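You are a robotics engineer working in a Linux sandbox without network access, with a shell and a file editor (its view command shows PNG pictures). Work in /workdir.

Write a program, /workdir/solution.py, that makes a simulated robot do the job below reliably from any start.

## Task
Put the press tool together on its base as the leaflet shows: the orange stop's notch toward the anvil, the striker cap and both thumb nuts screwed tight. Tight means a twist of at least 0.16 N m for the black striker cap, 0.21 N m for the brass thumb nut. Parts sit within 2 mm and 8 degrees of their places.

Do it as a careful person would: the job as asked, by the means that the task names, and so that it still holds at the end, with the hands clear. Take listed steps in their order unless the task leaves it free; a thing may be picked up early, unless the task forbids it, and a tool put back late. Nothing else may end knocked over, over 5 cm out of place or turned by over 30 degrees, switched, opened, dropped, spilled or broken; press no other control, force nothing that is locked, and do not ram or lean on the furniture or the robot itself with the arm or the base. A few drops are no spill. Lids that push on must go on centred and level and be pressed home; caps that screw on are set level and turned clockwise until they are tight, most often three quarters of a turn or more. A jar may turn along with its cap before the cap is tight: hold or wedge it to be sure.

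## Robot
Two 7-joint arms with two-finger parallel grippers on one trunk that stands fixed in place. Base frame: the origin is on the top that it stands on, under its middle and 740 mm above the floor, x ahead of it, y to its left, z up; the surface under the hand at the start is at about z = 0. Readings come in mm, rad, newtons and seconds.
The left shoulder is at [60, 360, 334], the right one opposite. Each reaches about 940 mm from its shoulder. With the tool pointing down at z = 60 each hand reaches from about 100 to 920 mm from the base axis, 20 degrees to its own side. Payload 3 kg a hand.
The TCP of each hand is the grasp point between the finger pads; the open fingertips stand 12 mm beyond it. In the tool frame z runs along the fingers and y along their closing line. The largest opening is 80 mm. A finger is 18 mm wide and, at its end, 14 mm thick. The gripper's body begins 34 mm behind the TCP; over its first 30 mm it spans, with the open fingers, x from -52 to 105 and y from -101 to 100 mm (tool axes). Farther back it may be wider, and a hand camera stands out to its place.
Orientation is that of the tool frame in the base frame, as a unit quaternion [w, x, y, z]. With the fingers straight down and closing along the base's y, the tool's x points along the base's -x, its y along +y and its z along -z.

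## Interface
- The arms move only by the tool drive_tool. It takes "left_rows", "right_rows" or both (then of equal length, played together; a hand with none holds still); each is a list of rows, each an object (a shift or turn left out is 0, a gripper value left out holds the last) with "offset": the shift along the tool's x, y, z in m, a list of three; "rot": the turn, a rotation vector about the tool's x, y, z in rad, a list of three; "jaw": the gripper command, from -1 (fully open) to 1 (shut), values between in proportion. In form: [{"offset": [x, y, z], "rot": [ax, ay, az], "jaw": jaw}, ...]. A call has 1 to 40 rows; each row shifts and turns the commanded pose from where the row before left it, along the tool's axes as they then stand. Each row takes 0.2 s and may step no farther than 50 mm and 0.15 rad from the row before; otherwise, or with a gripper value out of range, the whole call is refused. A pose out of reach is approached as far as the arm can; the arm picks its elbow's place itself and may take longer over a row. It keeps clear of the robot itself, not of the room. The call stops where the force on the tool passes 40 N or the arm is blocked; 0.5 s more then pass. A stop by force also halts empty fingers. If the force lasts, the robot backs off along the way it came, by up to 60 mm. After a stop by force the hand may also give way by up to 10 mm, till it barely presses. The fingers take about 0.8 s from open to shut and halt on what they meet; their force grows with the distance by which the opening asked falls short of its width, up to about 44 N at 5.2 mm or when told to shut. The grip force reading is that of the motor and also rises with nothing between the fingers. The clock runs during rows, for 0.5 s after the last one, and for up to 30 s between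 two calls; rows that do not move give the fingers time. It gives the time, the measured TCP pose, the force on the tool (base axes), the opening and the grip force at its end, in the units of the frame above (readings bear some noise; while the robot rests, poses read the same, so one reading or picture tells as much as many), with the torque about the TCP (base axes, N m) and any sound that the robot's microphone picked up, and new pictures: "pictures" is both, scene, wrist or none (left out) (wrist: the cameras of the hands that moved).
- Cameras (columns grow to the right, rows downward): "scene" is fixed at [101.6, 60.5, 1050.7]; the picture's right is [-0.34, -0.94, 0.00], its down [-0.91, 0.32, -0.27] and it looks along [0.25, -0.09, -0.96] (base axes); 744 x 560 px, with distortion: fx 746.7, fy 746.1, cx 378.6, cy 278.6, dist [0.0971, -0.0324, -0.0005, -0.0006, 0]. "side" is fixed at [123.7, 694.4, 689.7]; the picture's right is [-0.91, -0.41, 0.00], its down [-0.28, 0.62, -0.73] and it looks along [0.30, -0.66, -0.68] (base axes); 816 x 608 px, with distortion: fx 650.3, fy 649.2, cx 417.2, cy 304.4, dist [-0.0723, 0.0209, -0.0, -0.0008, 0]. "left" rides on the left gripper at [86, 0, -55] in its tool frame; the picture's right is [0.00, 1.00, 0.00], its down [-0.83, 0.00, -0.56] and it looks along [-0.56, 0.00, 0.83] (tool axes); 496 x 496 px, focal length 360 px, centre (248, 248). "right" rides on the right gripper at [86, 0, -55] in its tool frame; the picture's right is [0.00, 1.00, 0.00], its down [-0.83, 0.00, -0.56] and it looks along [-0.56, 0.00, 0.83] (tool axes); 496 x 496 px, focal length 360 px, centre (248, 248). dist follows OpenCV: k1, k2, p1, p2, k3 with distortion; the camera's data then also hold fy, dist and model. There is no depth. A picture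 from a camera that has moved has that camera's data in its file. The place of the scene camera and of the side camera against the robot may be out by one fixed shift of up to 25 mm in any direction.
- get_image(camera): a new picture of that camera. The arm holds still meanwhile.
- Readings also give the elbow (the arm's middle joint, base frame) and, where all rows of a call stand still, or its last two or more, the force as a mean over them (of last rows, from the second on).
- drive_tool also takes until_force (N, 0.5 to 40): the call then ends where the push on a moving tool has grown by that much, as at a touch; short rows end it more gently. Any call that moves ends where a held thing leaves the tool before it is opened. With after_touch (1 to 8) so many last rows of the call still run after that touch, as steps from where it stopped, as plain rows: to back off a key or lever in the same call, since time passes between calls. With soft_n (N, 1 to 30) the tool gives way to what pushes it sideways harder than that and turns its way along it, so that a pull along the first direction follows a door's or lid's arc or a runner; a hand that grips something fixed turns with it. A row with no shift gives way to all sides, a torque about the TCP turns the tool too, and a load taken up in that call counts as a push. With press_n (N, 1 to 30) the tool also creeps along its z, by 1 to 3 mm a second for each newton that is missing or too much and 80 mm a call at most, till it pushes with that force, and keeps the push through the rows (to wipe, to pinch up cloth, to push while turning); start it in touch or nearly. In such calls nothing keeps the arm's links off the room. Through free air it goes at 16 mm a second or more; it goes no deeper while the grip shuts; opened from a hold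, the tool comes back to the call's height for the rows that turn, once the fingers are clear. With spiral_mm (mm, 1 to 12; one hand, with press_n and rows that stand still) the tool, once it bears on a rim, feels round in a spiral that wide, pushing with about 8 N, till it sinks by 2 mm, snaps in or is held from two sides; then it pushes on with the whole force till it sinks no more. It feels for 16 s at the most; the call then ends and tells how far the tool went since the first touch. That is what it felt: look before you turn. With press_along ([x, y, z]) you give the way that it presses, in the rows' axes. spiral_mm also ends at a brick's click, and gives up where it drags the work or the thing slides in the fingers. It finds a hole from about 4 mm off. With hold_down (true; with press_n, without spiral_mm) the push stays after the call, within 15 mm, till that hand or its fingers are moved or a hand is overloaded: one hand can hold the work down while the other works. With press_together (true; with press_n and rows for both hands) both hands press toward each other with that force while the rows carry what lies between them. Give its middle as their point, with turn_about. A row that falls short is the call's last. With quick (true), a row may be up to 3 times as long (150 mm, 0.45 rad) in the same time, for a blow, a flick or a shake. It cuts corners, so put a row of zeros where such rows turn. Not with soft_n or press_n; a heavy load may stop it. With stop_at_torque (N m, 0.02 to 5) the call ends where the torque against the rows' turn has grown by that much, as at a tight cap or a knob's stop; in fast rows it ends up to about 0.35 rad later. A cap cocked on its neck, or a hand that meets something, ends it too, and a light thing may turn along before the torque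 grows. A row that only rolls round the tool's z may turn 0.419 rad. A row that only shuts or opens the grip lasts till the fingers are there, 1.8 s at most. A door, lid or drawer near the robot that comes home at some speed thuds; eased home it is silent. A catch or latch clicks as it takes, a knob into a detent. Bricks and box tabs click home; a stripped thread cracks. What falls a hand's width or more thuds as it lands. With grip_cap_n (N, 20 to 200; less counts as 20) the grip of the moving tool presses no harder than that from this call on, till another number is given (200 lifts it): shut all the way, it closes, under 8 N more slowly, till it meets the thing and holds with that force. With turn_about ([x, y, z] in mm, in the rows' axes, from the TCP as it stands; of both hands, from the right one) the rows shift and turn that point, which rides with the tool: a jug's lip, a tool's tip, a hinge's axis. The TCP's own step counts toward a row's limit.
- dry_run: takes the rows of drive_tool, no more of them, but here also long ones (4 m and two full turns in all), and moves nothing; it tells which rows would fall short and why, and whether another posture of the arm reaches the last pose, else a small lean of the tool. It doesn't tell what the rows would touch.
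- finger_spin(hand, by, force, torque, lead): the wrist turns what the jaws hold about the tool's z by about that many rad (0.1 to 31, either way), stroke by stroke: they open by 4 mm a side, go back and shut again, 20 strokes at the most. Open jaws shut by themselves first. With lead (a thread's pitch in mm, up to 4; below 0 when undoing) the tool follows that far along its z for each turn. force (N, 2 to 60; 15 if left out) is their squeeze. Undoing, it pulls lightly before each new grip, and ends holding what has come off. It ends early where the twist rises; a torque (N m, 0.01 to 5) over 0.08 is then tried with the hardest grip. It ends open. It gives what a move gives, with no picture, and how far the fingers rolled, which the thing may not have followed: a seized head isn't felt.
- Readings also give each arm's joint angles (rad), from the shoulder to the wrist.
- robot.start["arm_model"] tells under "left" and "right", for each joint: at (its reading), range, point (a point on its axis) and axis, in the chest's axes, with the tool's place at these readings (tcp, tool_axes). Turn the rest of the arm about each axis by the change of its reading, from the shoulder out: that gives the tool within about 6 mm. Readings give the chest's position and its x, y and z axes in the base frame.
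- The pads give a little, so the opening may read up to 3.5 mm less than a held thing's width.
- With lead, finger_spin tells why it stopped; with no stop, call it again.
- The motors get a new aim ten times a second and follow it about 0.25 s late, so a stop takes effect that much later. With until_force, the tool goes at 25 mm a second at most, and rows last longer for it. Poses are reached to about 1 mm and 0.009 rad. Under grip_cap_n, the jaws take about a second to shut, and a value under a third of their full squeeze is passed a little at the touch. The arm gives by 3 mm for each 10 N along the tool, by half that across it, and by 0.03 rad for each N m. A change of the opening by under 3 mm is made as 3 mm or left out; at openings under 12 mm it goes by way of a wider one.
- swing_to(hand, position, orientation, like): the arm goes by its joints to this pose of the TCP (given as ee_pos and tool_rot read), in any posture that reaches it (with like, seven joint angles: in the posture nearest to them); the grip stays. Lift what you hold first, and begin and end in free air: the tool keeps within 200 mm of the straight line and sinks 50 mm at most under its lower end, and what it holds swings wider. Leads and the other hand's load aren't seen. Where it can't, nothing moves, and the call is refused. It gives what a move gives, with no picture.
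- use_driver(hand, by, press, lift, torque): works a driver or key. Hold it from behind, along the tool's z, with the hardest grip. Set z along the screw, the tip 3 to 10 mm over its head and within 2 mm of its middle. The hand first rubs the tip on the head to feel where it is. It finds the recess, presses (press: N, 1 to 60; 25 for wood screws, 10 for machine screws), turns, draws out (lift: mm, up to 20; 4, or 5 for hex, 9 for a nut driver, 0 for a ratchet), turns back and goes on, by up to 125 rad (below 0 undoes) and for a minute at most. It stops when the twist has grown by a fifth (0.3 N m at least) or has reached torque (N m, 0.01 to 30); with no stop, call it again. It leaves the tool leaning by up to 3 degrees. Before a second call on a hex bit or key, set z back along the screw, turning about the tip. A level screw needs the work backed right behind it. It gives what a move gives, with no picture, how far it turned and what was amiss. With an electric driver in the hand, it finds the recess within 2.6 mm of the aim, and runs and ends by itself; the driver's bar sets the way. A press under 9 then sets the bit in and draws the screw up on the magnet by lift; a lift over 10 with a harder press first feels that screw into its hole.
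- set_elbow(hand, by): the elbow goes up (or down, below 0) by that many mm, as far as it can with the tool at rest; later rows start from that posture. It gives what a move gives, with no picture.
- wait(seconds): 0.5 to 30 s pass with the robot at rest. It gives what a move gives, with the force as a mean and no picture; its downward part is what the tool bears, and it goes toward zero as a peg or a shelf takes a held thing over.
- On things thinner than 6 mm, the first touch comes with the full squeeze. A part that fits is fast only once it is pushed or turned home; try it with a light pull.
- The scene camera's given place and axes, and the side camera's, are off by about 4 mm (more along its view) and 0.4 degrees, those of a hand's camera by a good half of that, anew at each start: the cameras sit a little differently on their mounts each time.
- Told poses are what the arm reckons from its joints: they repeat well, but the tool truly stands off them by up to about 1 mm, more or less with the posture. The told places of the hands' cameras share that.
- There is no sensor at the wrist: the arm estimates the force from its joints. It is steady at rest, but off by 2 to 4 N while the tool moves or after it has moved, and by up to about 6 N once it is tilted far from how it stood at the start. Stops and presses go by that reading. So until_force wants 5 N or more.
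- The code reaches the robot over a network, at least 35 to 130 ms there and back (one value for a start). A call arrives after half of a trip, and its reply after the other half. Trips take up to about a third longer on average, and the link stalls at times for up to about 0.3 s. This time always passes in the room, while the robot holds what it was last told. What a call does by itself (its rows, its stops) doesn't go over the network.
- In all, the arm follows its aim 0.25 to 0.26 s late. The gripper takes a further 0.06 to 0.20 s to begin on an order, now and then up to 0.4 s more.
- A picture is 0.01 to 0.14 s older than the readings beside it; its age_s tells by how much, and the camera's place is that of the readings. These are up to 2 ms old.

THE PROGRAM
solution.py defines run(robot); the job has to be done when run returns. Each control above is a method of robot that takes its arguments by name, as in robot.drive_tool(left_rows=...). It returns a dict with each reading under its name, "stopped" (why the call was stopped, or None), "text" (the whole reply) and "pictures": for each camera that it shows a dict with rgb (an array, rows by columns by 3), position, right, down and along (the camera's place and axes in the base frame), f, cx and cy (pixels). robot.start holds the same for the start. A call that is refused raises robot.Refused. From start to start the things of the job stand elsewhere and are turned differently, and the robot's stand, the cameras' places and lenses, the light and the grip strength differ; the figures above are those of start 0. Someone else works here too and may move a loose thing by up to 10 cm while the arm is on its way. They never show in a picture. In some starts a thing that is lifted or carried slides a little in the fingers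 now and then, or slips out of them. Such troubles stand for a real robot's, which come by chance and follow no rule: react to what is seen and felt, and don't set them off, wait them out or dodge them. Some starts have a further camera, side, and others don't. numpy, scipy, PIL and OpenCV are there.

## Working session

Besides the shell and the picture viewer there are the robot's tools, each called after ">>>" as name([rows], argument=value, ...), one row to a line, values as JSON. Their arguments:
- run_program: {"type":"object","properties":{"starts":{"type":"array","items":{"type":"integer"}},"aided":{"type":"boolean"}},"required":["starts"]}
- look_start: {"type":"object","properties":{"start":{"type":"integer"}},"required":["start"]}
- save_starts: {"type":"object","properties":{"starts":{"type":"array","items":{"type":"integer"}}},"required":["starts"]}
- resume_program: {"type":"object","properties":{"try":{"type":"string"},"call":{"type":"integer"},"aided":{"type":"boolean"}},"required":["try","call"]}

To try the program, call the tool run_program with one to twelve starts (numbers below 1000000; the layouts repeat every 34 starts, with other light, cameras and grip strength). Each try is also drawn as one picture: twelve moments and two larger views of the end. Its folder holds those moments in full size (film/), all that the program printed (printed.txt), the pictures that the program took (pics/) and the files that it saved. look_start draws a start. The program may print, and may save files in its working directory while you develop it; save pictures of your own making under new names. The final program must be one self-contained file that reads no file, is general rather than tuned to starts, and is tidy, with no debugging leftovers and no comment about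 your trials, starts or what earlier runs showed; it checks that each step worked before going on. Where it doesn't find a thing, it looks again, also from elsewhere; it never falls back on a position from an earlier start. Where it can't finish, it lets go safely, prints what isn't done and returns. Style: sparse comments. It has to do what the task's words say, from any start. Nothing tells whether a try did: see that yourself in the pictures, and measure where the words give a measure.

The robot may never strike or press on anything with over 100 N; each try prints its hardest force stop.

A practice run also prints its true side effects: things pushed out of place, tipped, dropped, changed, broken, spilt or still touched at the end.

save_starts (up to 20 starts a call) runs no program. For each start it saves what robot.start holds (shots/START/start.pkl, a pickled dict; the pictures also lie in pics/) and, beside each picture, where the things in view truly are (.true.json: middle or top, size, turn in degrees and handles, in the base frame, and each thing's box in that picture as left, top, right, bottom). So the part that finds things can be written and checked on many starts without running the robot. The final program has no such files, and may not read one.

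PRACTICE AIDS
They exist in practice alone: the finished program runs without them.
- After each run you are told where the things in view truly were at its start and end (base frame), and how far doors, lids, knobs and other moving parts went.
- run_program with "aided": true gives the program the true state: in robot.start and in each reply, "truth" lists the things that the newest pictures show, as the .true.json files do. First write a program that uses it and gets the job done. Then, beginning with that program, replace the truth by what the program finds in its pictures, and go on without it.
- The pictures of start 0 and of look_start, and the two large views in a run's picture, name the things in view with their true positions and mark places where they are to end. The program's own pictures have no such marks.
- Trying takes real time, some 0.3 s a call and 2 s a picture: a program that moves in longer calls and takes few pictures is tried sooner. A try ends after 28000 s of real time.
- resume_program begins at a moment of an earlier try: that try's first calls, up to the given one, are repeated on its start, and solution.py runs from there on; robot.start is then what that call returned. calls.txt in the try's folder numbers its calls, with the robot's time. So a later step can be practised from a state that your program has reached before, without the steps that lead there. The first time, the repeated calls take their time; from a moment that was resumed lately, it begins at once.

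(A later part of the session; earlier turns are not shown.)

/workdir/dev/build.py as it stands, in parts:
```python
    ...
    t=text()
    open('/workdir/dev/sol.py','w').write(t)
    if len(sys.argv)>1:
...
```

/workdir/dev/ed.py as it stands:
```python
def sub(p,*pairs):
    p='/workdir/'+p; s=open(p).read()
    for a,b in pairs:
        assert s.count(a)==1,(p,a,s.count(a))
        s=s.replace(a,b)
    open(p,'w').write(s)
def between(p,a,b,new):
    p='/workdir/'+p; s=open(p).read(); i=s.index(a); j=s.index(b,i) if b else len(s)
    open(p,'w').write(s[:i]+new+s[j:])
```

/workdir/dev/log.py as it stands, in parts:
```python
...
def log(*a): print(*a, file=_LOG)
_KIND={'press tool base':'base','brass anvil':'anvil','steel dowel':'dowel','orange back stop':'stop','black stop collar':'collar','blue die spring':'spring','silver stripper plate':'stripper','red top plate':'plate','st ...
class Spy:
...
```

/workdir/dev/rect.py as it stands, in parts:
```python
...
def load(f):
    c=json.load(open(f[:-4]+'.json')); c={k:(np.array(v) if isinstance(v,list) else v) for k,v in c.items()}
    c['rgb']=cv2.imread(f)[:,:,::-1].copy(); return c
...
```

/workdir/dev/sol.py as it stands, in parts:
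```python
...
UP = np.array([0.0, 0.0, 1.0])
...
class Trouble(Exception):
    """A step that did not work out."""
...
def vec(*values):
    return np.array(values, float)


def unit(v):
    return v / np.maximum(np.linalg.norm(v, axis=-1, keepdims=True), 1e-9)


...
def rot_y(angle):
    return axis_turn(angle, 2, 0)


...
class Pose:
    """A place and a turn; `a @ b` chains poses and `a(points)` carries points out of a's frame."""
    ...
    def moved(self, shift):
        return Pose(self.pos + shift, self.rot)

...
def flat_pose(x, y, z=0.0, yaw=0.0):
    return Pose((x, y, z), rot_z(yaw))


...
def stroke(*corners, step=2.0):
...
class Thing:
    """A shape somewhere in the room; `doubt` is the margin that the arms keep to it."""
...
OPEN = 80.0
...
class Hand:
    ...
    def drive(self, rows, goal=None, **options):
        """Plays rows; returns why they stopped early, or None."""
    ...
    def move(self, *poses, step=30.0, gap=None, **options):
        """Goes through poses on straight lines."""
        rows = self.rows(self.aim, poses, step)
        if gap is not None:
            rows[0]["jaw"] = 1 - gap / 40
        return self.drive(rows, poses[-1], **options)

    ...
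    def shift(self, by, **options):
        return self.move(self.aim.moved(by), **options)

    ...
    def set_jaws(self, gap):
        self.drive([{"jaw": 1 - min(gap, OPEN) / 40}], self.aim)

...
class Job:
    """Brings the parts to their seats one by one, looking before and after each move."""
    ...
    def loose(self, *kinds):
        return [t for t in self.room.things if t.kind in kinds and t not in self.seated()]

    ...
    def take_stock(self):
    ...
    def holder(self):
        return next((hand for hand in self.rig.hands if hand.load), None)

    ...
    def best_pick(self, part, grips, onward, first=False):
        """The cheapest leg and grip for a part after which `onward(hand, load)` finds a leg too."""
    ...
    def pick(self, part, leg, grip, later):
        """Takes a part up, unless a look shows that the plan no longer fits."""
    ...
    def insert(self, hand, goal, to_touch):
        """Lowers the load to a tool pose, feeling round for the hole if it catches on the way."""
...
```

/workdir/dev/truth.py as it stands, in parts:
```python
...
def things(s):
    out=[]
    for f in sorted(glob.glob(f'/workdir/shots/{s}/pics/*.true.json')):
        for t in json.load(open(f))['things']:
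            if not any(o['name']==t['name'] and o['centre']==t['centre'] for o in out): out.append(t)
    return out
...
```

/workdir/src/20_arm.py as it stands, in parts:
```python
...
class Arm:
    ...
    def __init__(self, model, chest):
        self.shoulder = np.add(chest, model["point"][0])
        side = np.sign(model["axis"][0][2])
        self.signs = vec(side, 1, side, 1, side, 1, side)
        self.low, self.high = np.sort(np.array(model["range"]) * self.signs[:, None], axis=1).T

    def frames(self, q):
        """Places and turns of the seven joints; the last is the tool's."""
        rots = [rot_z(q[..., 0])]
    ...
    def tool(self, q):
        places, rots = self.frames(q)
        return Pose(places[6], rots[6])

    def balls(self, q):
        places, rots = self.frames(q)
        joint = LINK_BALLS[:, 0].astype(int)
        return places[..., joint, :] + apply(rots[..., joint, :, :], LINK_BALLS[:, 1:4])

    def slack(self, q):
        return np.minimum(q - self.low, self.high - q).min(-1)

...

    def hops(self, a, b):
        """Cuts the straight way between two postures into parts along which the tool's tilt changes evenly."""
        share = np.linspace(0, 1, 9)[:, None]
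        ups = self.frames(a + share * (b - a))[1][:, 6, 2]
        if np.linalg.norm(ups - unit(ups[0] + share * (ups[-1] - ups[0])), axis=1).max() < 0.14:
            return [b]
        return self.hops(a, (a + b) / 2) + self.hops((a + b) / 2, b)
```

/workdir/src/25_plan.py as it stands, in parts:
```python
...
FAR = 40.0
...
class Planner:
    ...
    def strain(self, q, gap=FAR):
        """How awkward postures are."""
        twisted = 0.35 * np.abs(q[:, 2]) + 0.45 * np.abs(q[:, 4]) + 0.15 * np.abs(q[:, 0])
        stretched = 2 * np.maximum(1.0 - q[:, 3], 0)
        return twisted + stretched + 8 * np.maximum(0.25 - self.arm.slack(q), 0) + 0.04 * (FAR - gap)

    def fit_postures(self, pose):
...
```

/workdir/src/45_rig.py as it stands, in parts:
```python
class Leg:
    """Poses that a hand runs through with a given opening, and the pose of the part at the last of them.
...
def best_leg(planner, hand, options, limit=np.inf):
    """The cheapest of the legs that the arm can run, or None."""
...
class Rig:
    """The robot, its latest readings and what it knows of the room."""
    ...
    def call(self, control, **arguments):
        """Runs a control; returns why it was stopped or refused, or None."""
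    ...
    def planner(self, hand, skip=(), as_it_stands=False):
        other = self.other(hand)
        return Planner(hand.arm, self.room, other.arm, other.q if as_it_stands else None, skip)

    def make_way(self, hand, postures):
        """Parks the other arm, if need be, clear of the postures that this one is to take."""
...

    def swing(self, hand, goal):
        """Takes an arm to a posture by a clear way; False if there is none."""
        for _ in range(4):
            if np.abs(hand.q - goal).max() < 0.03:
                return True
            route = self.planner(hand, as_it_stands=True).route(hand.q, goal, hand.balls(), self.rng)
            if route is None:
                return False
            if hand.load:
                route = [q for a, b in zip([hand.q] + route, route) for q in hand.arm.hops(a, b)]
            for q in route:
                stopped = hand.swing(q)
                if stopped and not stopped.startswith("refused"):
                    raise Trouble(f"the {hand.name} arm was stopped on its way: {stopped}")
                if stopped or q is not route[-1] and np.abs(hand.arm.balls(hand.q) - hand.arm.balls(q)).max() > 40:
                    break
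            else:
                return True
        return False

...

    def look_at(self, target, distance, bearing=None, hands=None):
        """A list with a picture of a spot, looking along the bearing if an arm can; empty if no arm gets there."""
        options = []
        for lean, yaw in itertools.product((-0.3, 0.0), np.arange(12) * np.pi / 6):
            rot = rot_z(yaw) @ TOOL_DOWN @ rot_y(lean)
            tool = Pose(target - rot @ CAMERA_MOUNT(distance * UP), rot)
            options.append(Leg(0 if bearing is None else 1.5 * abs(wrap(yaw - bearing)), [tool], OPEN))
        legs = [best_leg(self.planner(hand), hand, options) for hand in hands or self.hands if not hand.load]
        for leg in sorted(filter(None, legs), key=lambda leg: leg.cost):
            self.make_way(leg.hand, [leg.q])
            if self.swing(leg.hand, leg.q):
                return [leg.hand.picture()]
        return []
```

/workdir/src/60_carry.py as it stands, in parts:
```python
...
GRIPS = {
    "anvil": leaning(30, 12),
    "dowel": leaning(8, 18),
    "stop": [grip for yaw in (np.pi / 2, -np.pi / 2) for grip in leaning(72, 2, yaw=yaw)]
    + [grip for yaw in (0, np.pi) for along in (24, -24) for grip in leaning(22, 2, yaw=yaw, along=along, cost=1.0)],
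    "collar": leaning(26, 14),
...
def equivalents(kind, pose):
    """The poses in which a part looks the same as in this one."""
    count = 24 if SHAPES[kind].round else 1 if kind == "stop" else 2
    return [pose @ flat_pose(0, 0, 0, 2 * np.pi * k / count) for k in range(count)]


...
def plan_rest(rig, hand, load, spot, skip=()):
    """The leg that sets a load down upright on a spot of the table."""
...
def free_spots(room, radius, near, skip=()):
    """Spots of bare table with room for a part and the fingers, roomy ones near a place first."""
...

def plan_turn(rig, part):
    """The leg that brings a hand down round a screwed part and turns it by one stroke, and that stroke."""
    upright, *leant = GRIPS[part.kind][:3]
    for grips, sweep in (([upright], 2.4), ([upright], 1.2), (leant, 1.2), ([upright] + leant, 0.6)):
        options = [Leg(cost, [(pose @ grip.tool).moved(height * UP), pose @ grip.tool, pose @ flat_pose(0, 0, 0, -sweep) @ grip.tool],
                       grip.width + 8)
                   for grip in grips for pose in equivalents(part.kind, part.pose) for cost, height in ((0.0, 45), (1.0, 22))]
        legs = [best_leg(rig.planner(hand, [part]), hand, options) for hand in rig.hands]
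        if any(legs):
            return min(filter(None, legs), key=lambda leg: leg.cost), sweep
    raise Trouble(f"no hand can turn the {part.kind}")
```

```bash
cd /workdir; cat > /tmp/e1.py <<'E'
import sys; sys.path.insert(0,'/workdir/dev')
from ed import *
between('src/20_arm.py','    def hops(self, a, b):',None,'''    def hops(self, a, b):
        """Cuts the straight way between two postures into parts on which the tool moves and tilts evenly."""
        share = np.linspace(0, 1, 9)[:, None]
        places, rots = (values[:, 6] for values in self.frames(a + share * (b - a)))
        bulge, sway = (np.linalg.norm(v - v[0] - share * (v[-1] - v[0]), axis=1).max() for v in (places, rots[:, 2]))
        if bulge < 30 and sway < 0.14:
            return [b]
        return self.hops(a, (a + b) / 2) + self.hops((a + b) / 2, b)
''')
sub('src/20_arm.py',("axis=1).T\n\n    def frames","axis=1).T\n        self.shunned = np.zeros((0, 7))\n\n    def frames"))
sub('src/25_plan.py',("""        return twisted + stretched + 8 * np.maximum(0.25 - self.arm.slack(q), 0) + 0.04 * (FAR - gap)
""","""        cramped = 8 * np.maximum(0.25 - self.arm.slack(q), 0) + 3 * np.maximum(-0.6 - q[:, 1], 0) + 0.04 * (FAR - gap)
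        return twisted + stretched + cramped + 4 * (np.abs(q[:, None] - self.arm.shunned).max(-1) < 0.5).sum(1)
"""))
between('src/45_rig.py','    def swing(self, hand, goal):','    def look_at','''    def hop(self, hand, goal, halvings=3):
        """Swings straight to a posture, by halves where the robot refuses the whole; False if it doesn't get there."""
        half = (hand.q + goal) / 2
        stopped = hand.swing(goal)
        if stopped and not stopped.startswith("refused"):
            raise Trouble(f"the {hand.name} arm was stopped on its way: {stopped}")
        return not stopped or halvings > 0 and all(self.hop(hand, q, halvings - 1) for q in (half, goal))

    def swing(self, hand, goal):
        """Takes an arm to a posture by a clear way; False if there is none."""
        for _ in range(4):
            if np.abs(hand.q - goal).max() < 0.03:
                return True
            route = self.planner(hand, as_it_stands=True).route(hand.q, goal, hand.balls(), self.rng)
            if route is None:
                break
            if hand.load:
                route = [q for a, b in zip([hand.q] + route, route) for q in hand.arm.hops(a, b)]
            for q in route:
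                if not self.hop(hand, q) or q is not route[-1] and np.abs(hand.arm.balls(hand.q) - hand.arm.balls(q)).max() > 40:
                    break
            else:
                return True
        return False

    def go(self, hand, goal, later=()):
        self.make_way(hand, [goal, *later])
        if not self.swing(hand, goal):
            hand.arm.shunned = np.r_[hand.arm.shunned, [goal]]
            raise Trouble(f"the {hand.name} arm finds no clear way")

''')
between('src/60_carry.py','def plan_turn(rig, part):',None,'''def plan_turn(rig, part):
    """The leg that brings a hand down round a screwed part and turns it by one stroke, and that stroke."""
    upright, *leant = GRIPS[part.kind][:3]
    best, limit = None, np.inf
    for extra, grips, sweep in ((0, [upright], 2.4), (1.5, [upright], 1.2), (4, leant, 1.2), (6, [upright] + leant, 0.6)):
        options = [Leg(extra + cost, [tool.moved(height * UP), tool, pose @ flat_pose(0, 0, 0, -sweep) @ grip.tool], grip.width + 8)
                   for grip in grips for pose in equivalents(part.kind, part.pose) for tool in [pose @ grip.tool]
                   for cost, height in ((0.0, 45), (1.0, 22))]
        for hand in rig.hands if extra + 1 < limit else ():
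            leg = best_leg(rig.planner(hand, [part]), hand, options, limit)
            if leg:
                best, limit = (leg, sweep), leg.cost
    if not best:
        raise Trouble(f"no hand can turn the {part.kind}")
    return best
''')
E
python3 /tmp/e1.py; cat > dev/farm.py <<'E'

def _truth_of(kind, near):
    T=[t for t in Spy.truth or [] if _KIND.get(t['name'])==kind]
    return min(T,key=lambda t:np.linalg.norm(np.subtract(t['centre'],near)[:2]),default=None)
def _run(robot):
    job=Job(Rig(robot)); rig=job.rig; job.take_stock(); rng=np.random.default_rng(int(abs(rig.hands[0].pose.pos[0])*10))
    for rnd in range(3):
        for part in [t for t in job.loose(*GRIPS) if t.pose.tilt<.3 and not getattr(t,'bad',0)]:
            try:
                plan=job.best_pick(part,GRIPS[part.kind][:12],lambda hand,load:next(filter(None,(plan_rest(rig,hand,load,s,[part]) for s in itertools.islice(free_spots(job.room,load.shape.radius+15,vec(380,0,0),[part]),3))),None),first=True)
                if not plan: continue
                job.pick(part,*plan); hand=job.holder()
                if not hand: continue
                leg=plan[2]; rig.go(hand,leg.q); kind=part.kind
                h=rng.uniform(10,90); tilt=rng.choice([0,0,.5,.8])*(rnd>0); hand.move(Pose(hand.aim.pos+h*UP,hand.aim.rot@rot_y(tilt)))
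                d=unit(np.r_[rng.normal(size=2),0])*25; hand.shift(-d*2)
                rows=hand.rows(hand.aim,[hand.aim.moved(d*3)],26); rows[0]['jaw']=-1; hand.drive(rows); hand.load=None; hand.set_jaws(OPEN); rig.call('wait',seconds=2)
                at=leg.part.pos; rig.look_at(at,420); t=_truth_of(kind,at)
                if t is None: log('DROP',kind,'lost'); continue
                c=np.array(t['centre']); new=Thing(kind,flat_pose(*c[:2],0,np.radians(t['yaw'])),12. if t.get('tilt',0)>10 else 2.); new.bad=t.get('tilt',0)>10; job.room.things.append(new); n0=robot.n; b=rng.uniform(0,6.3)
                for k in range(3): rig.look_at(c,290,b+2.1*k)
                log('DROP',kind,'foot %.0f'%(60+h),'tilt',tilt,'->',_truth_of(kind,c),'moved %.0f'%np.linalg.norm((c-at)[:2]),'calls',n0,robot.n)
            except Trouble as e:
                log('!!',e); job.rig.call('wait',seconds=1.)
                for h in rig.hands:
                    if h.load: h.load=None; h.set_jaws(OPEN)
E
python3 dev/build.py dev/log.py dev/farm.py; grep -c "height_over_seat -> None" runs/015*/log.txt
```

```text
runs/015_start68/log.txt:0
runs/015_start70/log.txt:0
runs/015_start72/log.txt:0
runs/015_start75/log.txt:0
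runs/015_start76/log.txt:0
runs/015_start81/log.txt:0
runs/015_start82/log.txt:0
runs/015_start83/log.txt:0
runs/015_start89/log.txt:0
runs/015_start90/log.txt:0
runs/015_start91/log.txt:0
runs/015_start99/log.txt:0
```

>>> run_program(starts=[75,83], aided=true)

```text
start 75: the program ran to its end; ended at 1033 s after 600 calls; force stops 0; side effects: none; picture: runs/023_start75/film.png
truly, at the start (base frame, mm): press tool base middle [341.0, 59.0, 61.0], turned 152.0 degrees; brass anvil middle [181.0, 76.0, 11.0], turned 139.0 degrees; steel dowel middle [358.0, -254.0, 23.0], turned -94.0 degrees; steel dowel middle [355.0, -294.0, 23.0], turned -94.0 degrees; orange back stop middle [220.0, -88.0, 6.0], turned 42.0 degrees; black stop collar middle [419.0, -113.0, 13.0], turned 21.0 degrees; blue die spring middle [90.0, -185.0, 16.0], turned 24.0 degrees; black stop collar middle [157.0, -19.0, 13.0], turned -174.0 degrees; blue die spring middle [447.0, -413.0, 16.0], turned 98.0 degrees; silver stripper plate middle [234.0, 315.0, 18.0], turned -92.0 degrees; red top plate middle [383.0, 294.0, 24.0], turned 70.0 degrees; steel punch middle [155.0, -266.0, 34.0], turned -75.0 degrees; black striker cap middle [540.0, -252.0, 16.0], turned 131.0 degrees; brass thumb nut middle [89.0, 55.0, 8.0], turned -8.0 degrees; brass thumb nut middle [340.0, -148.0, 8.0], turned -25.0 degrees; press tool leaflet middle [599.0, 55.0, 133.0], turned -99.0 degrees
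truly, at the end (base frame, mm): press tool base middle [425.0, 4.0, 61.0], turned 156.0 degrees; brass anvil middle [280.0, -88.0, 15.0], turned -28.0 degrees; steel dowel middle [437.0, 221.0, 4.0], turned -42.0 degrees; steel dowel middle [318.0, -221.0, 4.0], turned -3.0 degrees; orange back stop middle [216.0, -156.0, 6.0], turned -178.0 degrees; black stop collar middle [382.0, -202.0, 12.0], turned 10.0 degrees; blue die spring middle [89.0, -186.0, 16.0], turned 29.0 degrees; black stop collar middle [214.0, 75.0, 12.0], turned 125.0 degrees; blue die spring middle [426.0, -456.0, 12.0], turned -146.0 degrees; silver stripper plate middle [234.0, 315.0, 18.0], turned -92.0 degrees; red top plate middle [383.0, 294.0, 24.0], turned 69.0 degrees; steel punch middle [171.0, 531.0, 9.0], turned -137.0 degrees; black striker cap middle [274.0, 254.0, 16.0], turned 136.0 degrees; brass thumb nut middle [232.0, 113.0, 8.0], turned 15.0 degrees; brass thumb nut middle [416.0, -139.0, 8.0], turned 15.0 degrees; wooden pin block middle [351.0, -300.0, 10.0], turned -91.0 degrees

start 83: the program ran to its end; ended at 1247 s after 795 calls; force stops 0; side effects: die nut was dropped, not set down; die stripper was dropped, not set down; die nut was dropped, not set down; die punch was dropped, not set down; die collar was dropped, not set down; die cap was dropped, not set down; picture: runs/023_start83/film.png
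truly, at the start (base frame, mm): press tool base middle [315.0, -438.0, 61.0], turned -90.0 degrees; brass anvil middle [73.0, -603.0, 11.0], turned -151.0 degrees; steel dowel middle [272.0, -650.0, 23.0], turned -80.0 degrees; steel dowel middle [278.0, -690.0, 23.0], turned -80.0 degrees; orange back stop middle [481.0, -378.0, 6.0], turned -123.0 degrees; black stop collar middle [341.0, -806.0, 13.0], turned -143.0 degrees; blue die spring middle [145.0, -720.0, 16.0], turned -147.0 degrees; blue die spring middle [416.0, -718.0, 16.0], turned -162.0 degrees; silver stripper plate middle [190.0, -212.0, 18.0], turned -62.0 degrees; red top plate middle [283.0, -123.0, 23.0], turned -56.0 degrees; steel punch middle [128.0, -778.0, 34.0], turned 3.0 degrees; black striker cap middle [362.0, -706.0, 16.0], turned 12.0 degrees; brass thumb nut middle [194.0, -543.0, 8.0], turned 133.0 degrees; brass thumb nut middle [427.0, -557.0, 8.0], turned 49.0 degrees; yellow flat plunger middle [368.0, 37.0, 21.0], turned -90.0 degrees; red flat plunger middle [368.0, 95.0, 21.0], turned -90.0 degrees
truly, at the end (base frame, mm): press tool base middle [315.0, -438.0, 61.0], turned -90.0 degrees; brass anvil middle [609.0, -111.0, 15.0], turned 82.0 degrees; steel dowel middle [367.0, -57.0, 4.0], turned 84.0 degrees; steel dowel middle [367.0, -254.0, 4.0], turned -72.0 degrees; orange back stop middle [434.0, -306.0, 6.0], turned -120.0 degrees; black stop collar middle [445.0, -40.0, 13.0], turned -21.0 degrees; blue die spring middle [130.0, -275.0, 12.0], turned -143.0 degrees; black stop collar middle [312.0, -47.0, 12.0], turned -120.0 degrees; blue die spring middle [235.0, -322.0, 12.0], turned -90.0 degrees; silver stripper plate middle [510.0, -860.0, 4.0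], turned -65.0 degrees; red top plate middle [209.0, -925.0, 10.0], turned 28.0 degrees; steel punch middle [524.0, 56.0, 9.0], turned 95.0 degrees; black striker cap middle [451.0, -111.0, 16.0], turned 166.0 degrees; brass thumb nut middle [268.0, -20.0, 15.0], turned 128.0 degrees; brass thumb nut middle [370.0, -107.0, 8.0], turned 154.0 degrees; yellow flat plunger middle [368.0, 37.0, 21.0], turned -90.0 degrees
```

```bash
cd /workdir; wc -l src/*.py dev/*.py; cat dev/build.py; cat src/00_head.py src/10_shapes.py
```

```text
   111 src/00_head.py
   173 src/10_shapes.py
   102 src/20_arm.py
   237 src/25_plan.py
   183 src/30_picture.py
   157 src/40_hand.py
   114 src/45_rig.py
   306 src/50_find.py
   156 src/60_carry.py
   439 src/70_job.py
    31 dev/base0.py
    33 dev/blind.py
     9 dev/build.py
    14 dev/dry.py
     9 dev/ed.py
    12 dev/exp.py
   108 dev/exp1.py
    25 dev/exp2.py
    35 dev/exp3.py
     8 dev/exp4.py
    11 dev/exp5.py
    99 dev/fake.py
    26 dev/farm.py
    20 dev/feas.py
   112 dev/log.py
     9 dev/m.py
    20 dev/map.py
    15 dev/mont.py
    30 dev/oracle.py
    30 dev/rect.py
    16 dev/rep.py
    12 dev/sheet.py
  1978 dev/sol.py
    30 dev/swingtest.py
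    24 dev/tload.py
    16 dev/top.py
    16 dev/tplate.py
    20 dev/truth.py
   103 dev/tw.py
  4849 total
import glob,sys
def text(skip=()): return ''.join(open(f).read() for f in sorted(glob.glob('/workdir/src/*.py')) if not any(k in f for k in skip))
if __name__=='__main__':
    t=text()
    open('/workdir/dev/sol.py','w').write(t)
    if len(sys.argv)>1:
        for f in sys.argv[1:]:
            if f!='final': t+='\n'+open(f).read()
        open('/workdir/solution.py','w').write(t)
"""Puts the press tool together on its base, in the leaflet's order.

Lengths are in mm and angles in rad, in the robot's base frame unless a name says otherwise.
"""
import collections
import copy
import functools
import heapq
import itertools

import cv2
import numpy as np
from scipy import fft
from scipy.spatial.transform import Rotation

UP = np.array([0.0, 0.0, 1.0])
TOOL_DOWN = np.diag([-1.0, 1.0, -1.0])


class Trouble(Exception):
    """A step that did not work out."""


class Hopeless(Exception):
    """A step that is not worth another try."""


def vec(*values):
    return np.array(values, float)


def unit(v):
    return v / np.maximum(np.linalg.norm(v, axis=-1, keepdims=True), 1e-9)


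def wrap(angle, period=2 * np.pi):
    return (angle + period / 2) % period - period / 2


def axis_turn(angle, i, j):
    angle = np.asarray(angle, float)
    rot = np.zeros(angle.shape + (3, 3))
    rot[..., 3 - i - j, 3 - i - j] = 1
    rot[..., i, i] = rot[..., j, j] = np.cos(angle)
    rot[..., j, i] = np.sin(angle)
    rot[..., i, j] = -rot[..., j, i]
    return rot


def rot_x(angle):
    return axis_turn(angle, 1, 2)


def rot_y(angle):
    return axis_turn(angle, 2, 0)


def rot_z(angle):
    return axis_turn(angle, 0, 1)


def from_rotvec(v):
    return Rotation.from_rotvec(v).as_matrix()


def to_rotvec(rot):
    return Rotation.from_matrix(rot).as_rotvec()


def apply(rot, v):
    return (rot @ np.asarray(v, float)[..., None])[..., 0]


class Pose:
    """A place and a turn; `a @ b` chains poses and `a(points)` carries points out of a's frame."""

    def __init__(self, pos=(0, 0, 0), rot=None):
        self.pos = np.array(pos, float)
        self.rot = np.eye(3) if rot is None else np.array(rot, float)

    def __matmul__(self, other):
        return Pose(self(other.pos), self.rot @ other.rot)

    def __call__(self, points):
        return np.asarray(points, float) @ self.rot.T + self.pos

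    def inverse(self):
        return Pose(-self.rot.T @ self.pos, self.rot.T)

    def moved(self, shift):
        return Pose(self.pos + shift, self.rot)

    def toward(self, other, share):
        turn = from_rotvec(share * to_rotvec(self.rot.T @ other.rot))
        return Pose(self.pos + share * (other.pos - self.pos), self.rot @ turn)

    def apart(self, other):
        """Distance and angle to another pose."""
        return np.linalg.norm(other.pos - self.pos), np.linalg.norm(to_rotvec(self.rot.T @ other.rot))

    @property
    def yaw(self):
        return np.arctan2(self.rot[1, 0], self.rot[0, 0])

    @property
    def tilt(self):
        return np.arccos(np.clip(self.rot[2, 2], -1, 1))


def flat_pose(x, y, z=0.0, yaw=0.0):
    return Pose((x, y, z), rot_z(yaw))


# ---------------------------------------------------------------- shapes

class Solid:
    """An upright prism whose outline is a rectangle with round corners, or a circle."""

    def __init__(self, half_x, half_y, corner, z0, z1, x=0.0, y=0.0, bevel=0.5):
        self.centre = vec(x, y, (z0 + z1) / 2)
        self.half = vec(half_x, half_y, (z1 - z0) / 2)
        self.corner, self.bevel, self.z0, self.z1 = corner, bevel, z0, z1
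        self.round = corner == half_x == half_y

    def distance(self, points):
        d = np.abs(points - self.centre) - self.half
        dx, dy, dz = d[..., 0] + self.corner, d[..., 1] + self.corner, d[..., 2]
        side = np.hypot(np.maximum(dx, 0), np.maximum(dy, 0)) + np.minimum(np.maximum(dx, dy), 0) - self.corner
        return np.hypot(np.maximum(side, 0), np.maximum(dz, 0)) + np.minimum(np.maximum(side, dz), 0)

    def hides(self, points, eye, grow):
        """Which points lie in or behind the solid, grown by a margin, as seen from the eye."""
        start, ray = points - self.centre, eye - points + 1e-9
        half = self.half + grow - (0 if self.round else 0.3 * self.corner * vec(1, 1, 0))
        a, b = (-half - start) / ray, (half - start) / ray
        enter = functools.reduce(np.maximum, np.minimum(a, b).T, 0)
        leave = functools.reduce(np.minimum, np.maximum(a, b).T, 1)
        hidden = enter < leave
        if self.round:
            nearest = -(start[:, :2] * ray[:, :2]).sum(1) / (ray[:, :2] ** 2).sum(1)
            at = start + np.clip(nearest, enter, np.maximum(enter, leave))[:, None] * ray
            hidden &= np.hypot(at[:, 0], at[:, 1]) < half[0]
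        return hidden

    @functools.lru_cache(maxsize=256)
    def outline(self, step):
        """Points round the outline at z = 0, with their outward normals."""
        core = self.half[:2] - self.corner
        points, normals = [], []
        for k, signs in enumerate(((1, 1), (-1, 1), (-1, -1), (1, -1))):
            count = max(int(self.corner * np.pi / 2 / step + 0.5), 5 if self.round else 1)
            angle = (k + (np.arange(count) + 0.5) / count) * np.pi / 2
            arc = np.c_[np.cos(angle), np.sin(angle)]
            count = int(2 * core[k % 2] / step)
            out = rot_z((k + 1) * np.pi / 2)[:2, 0]
            run = np.outer((np.arange(count) + 0.5) / max(count, 1) * 2 * core[k % 2], (-out[1], out[0]))
            points += [core * signs + self.corner * arc, core * signs + self.corner * out + run]
            normals += [arc, np.tile(out, (count, 1))]
        points, normals = np.concatenate(points) + self.centre[:2], np.concatenate(normals)
        return np.c_[points, np.zeros(len(points))], np.c_[normals, np.zeros(len(points))]

    def silhouette(self, eye, step):
        """Points and tangents of the outer contour as seen from the eye."""
        ring, out = self.outline(step)
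        facing = ((eye - ring) * out).sum(1)
        points, tangents = [], []
        for z, up in ((self.z1, 1), (self.z0, -1)):
            height = (eye[2] - z) * up
            on = facing * height < 0
            normal = unit(abs(height) * out[on] + np.abs(facing[on, None]) * up * UP)
            points.append(ring[on] + z * UP + self.bevel * (normal - out[on] - up * UP))
            tangents.append(np.cross(UP, out[on]))
        away = np.hypot(*(eye - self.centre)[:2])
        if self.round and away > self.corner:
            bearing = np.arctan2(*(eye - self.centre)[1::-1])
            view = max(away / np.linalg.norm(eye - self.centre), 0.2)
            heights = np.arange(self.z0 + 1.5, self.z1 - 1, step / view)
            for side in (1, -1):
                foot = self.centre * (1, 1, 0) + self.corner * rot_z(bearing + side * np.arccos(self.corner / away))[:, 0]
                points.append(foot + np.outer(heights, UP))
                tangents.append(np.tile(UP, (len(heights), 1)))
        return np.concatenate(points), np.concatenate(tangents)


def drum(radius, z0, z1, x=0.0, y=0.0, bevel=0.5):
    return Solid(radius, radius, radius, z0, z1, x, y, bevel)


def rim(solid, step=2.0):
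    ring, out = solid.outline(step)
    return ring + solid.z1 * UP, np.cross(UP, out)


def circle(radius, z, x=0.0, y=0.0):
    return rim(drum(radius, z, z, x, y))


def stroke(*corners, step=2.0):
    points, tangents = [], []
    for a, b in zip(np.array(corners[:-1], float), np.array(corners[1:], float)):
        count = max(int(np.linalg.norm(b - a) / step), 2)
        points.append(a + np.outer((np.arange(count) + 0.5) / count, b - a))
        tangents.append(np.tile(unit(b - a), (count, 1)))
    return np.concatenate(points), np.concatenate(tangents)


class Shape:
    """Solids, and marks on them such as the rims of holes. The origin is the middle of the foot."""

    def __init__(self, solids, marks=(), step=2.0, cut=None):
        self.solids, self.marks, self.step, self.cut = solids, marks, step, cut
        self.height = max((s.z1 for s in solids), default=0)
        self.radius = max((np.hypot(*s.centre[:2]) + np.hypot(*(s.half[:2] - s.corner)) + s.corner
                           for s in solids), default=0)
        self.round = all(s.round and not s.centre[:2].any() for s in solids)

    def distance(self, points):
        return np.min([s.distance(points) for s in self.solids], axis=0)

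    def hides(self, points, eye, grow):
        hidden = np.zeros(len(points), bool)
        for s in self.solids:
            hidden |= s.hides(points, eye, grow)
        return hidden

    def edges(self, eye):
        """Points and tangents of the edges that the eye sees."""
        parts = [s.silhouette(eye, self.step) for s in self.solids] + list(self.marks)
        points, tangents = (np.concatenate(column) for column in zip(*parts))
        shown = ~self.hides(points, eye, -0.9)
        if self.cut:
            shown &= self.cut.distance(points) > 0
        return points[shown], tangents[shown]


POST_X, POST_TOP, BASE_TOP = 60.0, 122.0, 24.0
DOWEL_X, DOWEL_Y = 24.0, 36.0
BLOCK_HOLES, RACK_TOP = (-46.0, -6.0, 34.0), 14.0

SHAPES = {
    "base": Shape(
        [Solid(85, 52, 6.3, 0, BASE_TOP, bevel=1.2)]
        + [drum(r, z0, z1, s * POST_X) for s in (1, -1) for r, z0, z1 in ((8, BASE_TOP, 101), (4.9, 101, POST_TOP - 0.5))],
        [stroke((-25, -36, BASE_TOP), (25, -36, BASE_TOP), (0, -48, BASE_TOP), (-25, -36, BASE_TOP)),
         rim(Solid(84.6, 51.6, 6, 0, BASE_TOP - 0.4), 4.0), circle(16.5, BASE_TOP)]
        + [circle(5.4, BASE_TOP, s * DOWEL_X, DOWEL_Y) for s in (1, -1)], step=3.0, cut=Solid(90, 60, 0, -1, 10)),
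    "anvil": Shape([drum(14.9, 0, 22, bevel=0.8)], [circle(10, 22)]),
    "dowel": Shape([drum(3.95, 0, 34, bevel=1.0)], [circle(3.6, 34)], step=1.2),
    "stop": Shape([Solid(35.9, 10.8, 0.5, 0, 12, bevel=0.2)],
                  [stroke((-11.5, -10.3, 12), (0, -1.5, 12), (11.5, -10.3, 12))]
                  + [circle(5.1, 12, s * DOWEL_X, 2) for s in (1, -1)], cut=Solid(12, 0.7, 0, -1, 13, y=-11.1)),
    "collar": Shape([drum(12.9, 0, 26, bevel=0.8)], [circle(9.1, 26)]),
    "stripper": Shape([Solid(78, 18, 7, 0, 8)], [circle(7.6, 8)] + [circle(9.5, 8, s * POST_X) for s in (1, -1)], step=3.0),
    "spring": Shape([drum(12.8, 0.6, 32, bevel=0.1)], [circle(8.6, 32)]),
    "plate": Shape([Solid(80, 22.9, 7.6, 0, 14), drum(13.8, 14, 20, bevel=1.2)],
                   [circle(11.3, 20)] + [circle(9.4, 14, s * POST_X) for s in (1, -1)], step=3.0),
    "punch": Shape([drum(5.9, 0, 52.5), drum(9.9, 52.5, 67)], [circle(9.6, 67)], step=1.5),
    "cap": Shape([drum(18.9, 0, 20, bevel=1.3), drum(9, 20, 32, bevel=1.0)]),
    "nut": Shape([drum(15.9, 5, 16), drum(9, 0, 5)], [circle(5.5, 16)]),
    "block": Shape([Solid(70, 23, 3.3, 0, 20)], [circle(6, 20, x) for x in BLOCK_HOLES], step=3.0),
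    "rack": Shape([Solid(6, 105, 0.5, 0, 14, x=s * 30) for s in (1, -1)]
                  + [Solid(24, 6, 0.5, 0, 8, y=s * 90) for s in (1, -1)], step=4.0),
    "leaflet": Shape([Solid(210, 148.5, 0.5, -4, 0, y=148.5)], step=8.0),
}
LEAFLET_LEAN = np.radians(62)


class Thing:
    """A shape somewhere in the room; `doubt` is the margin that the arms keep to it."""

    def __init__(self, kind, pose, doubt=2.0, shape=None):
        self.kind, self.pose, self.doubt = kind, pose, doubt
        self.shape = shape or SHAPES[kind]

    @property
    def middle(self):
        return self.pose(self.shape.height / 2 * UP)

    def distance(self, points):
        return self.shape.distance(self.pose.inverse()(points)) - self.doubt

    def hides(self, points, eye, grow=1.0):
        inverse = self.pose.inverse()
        return self.shape.hides(inverse(points), inverse(eye), grow)
```

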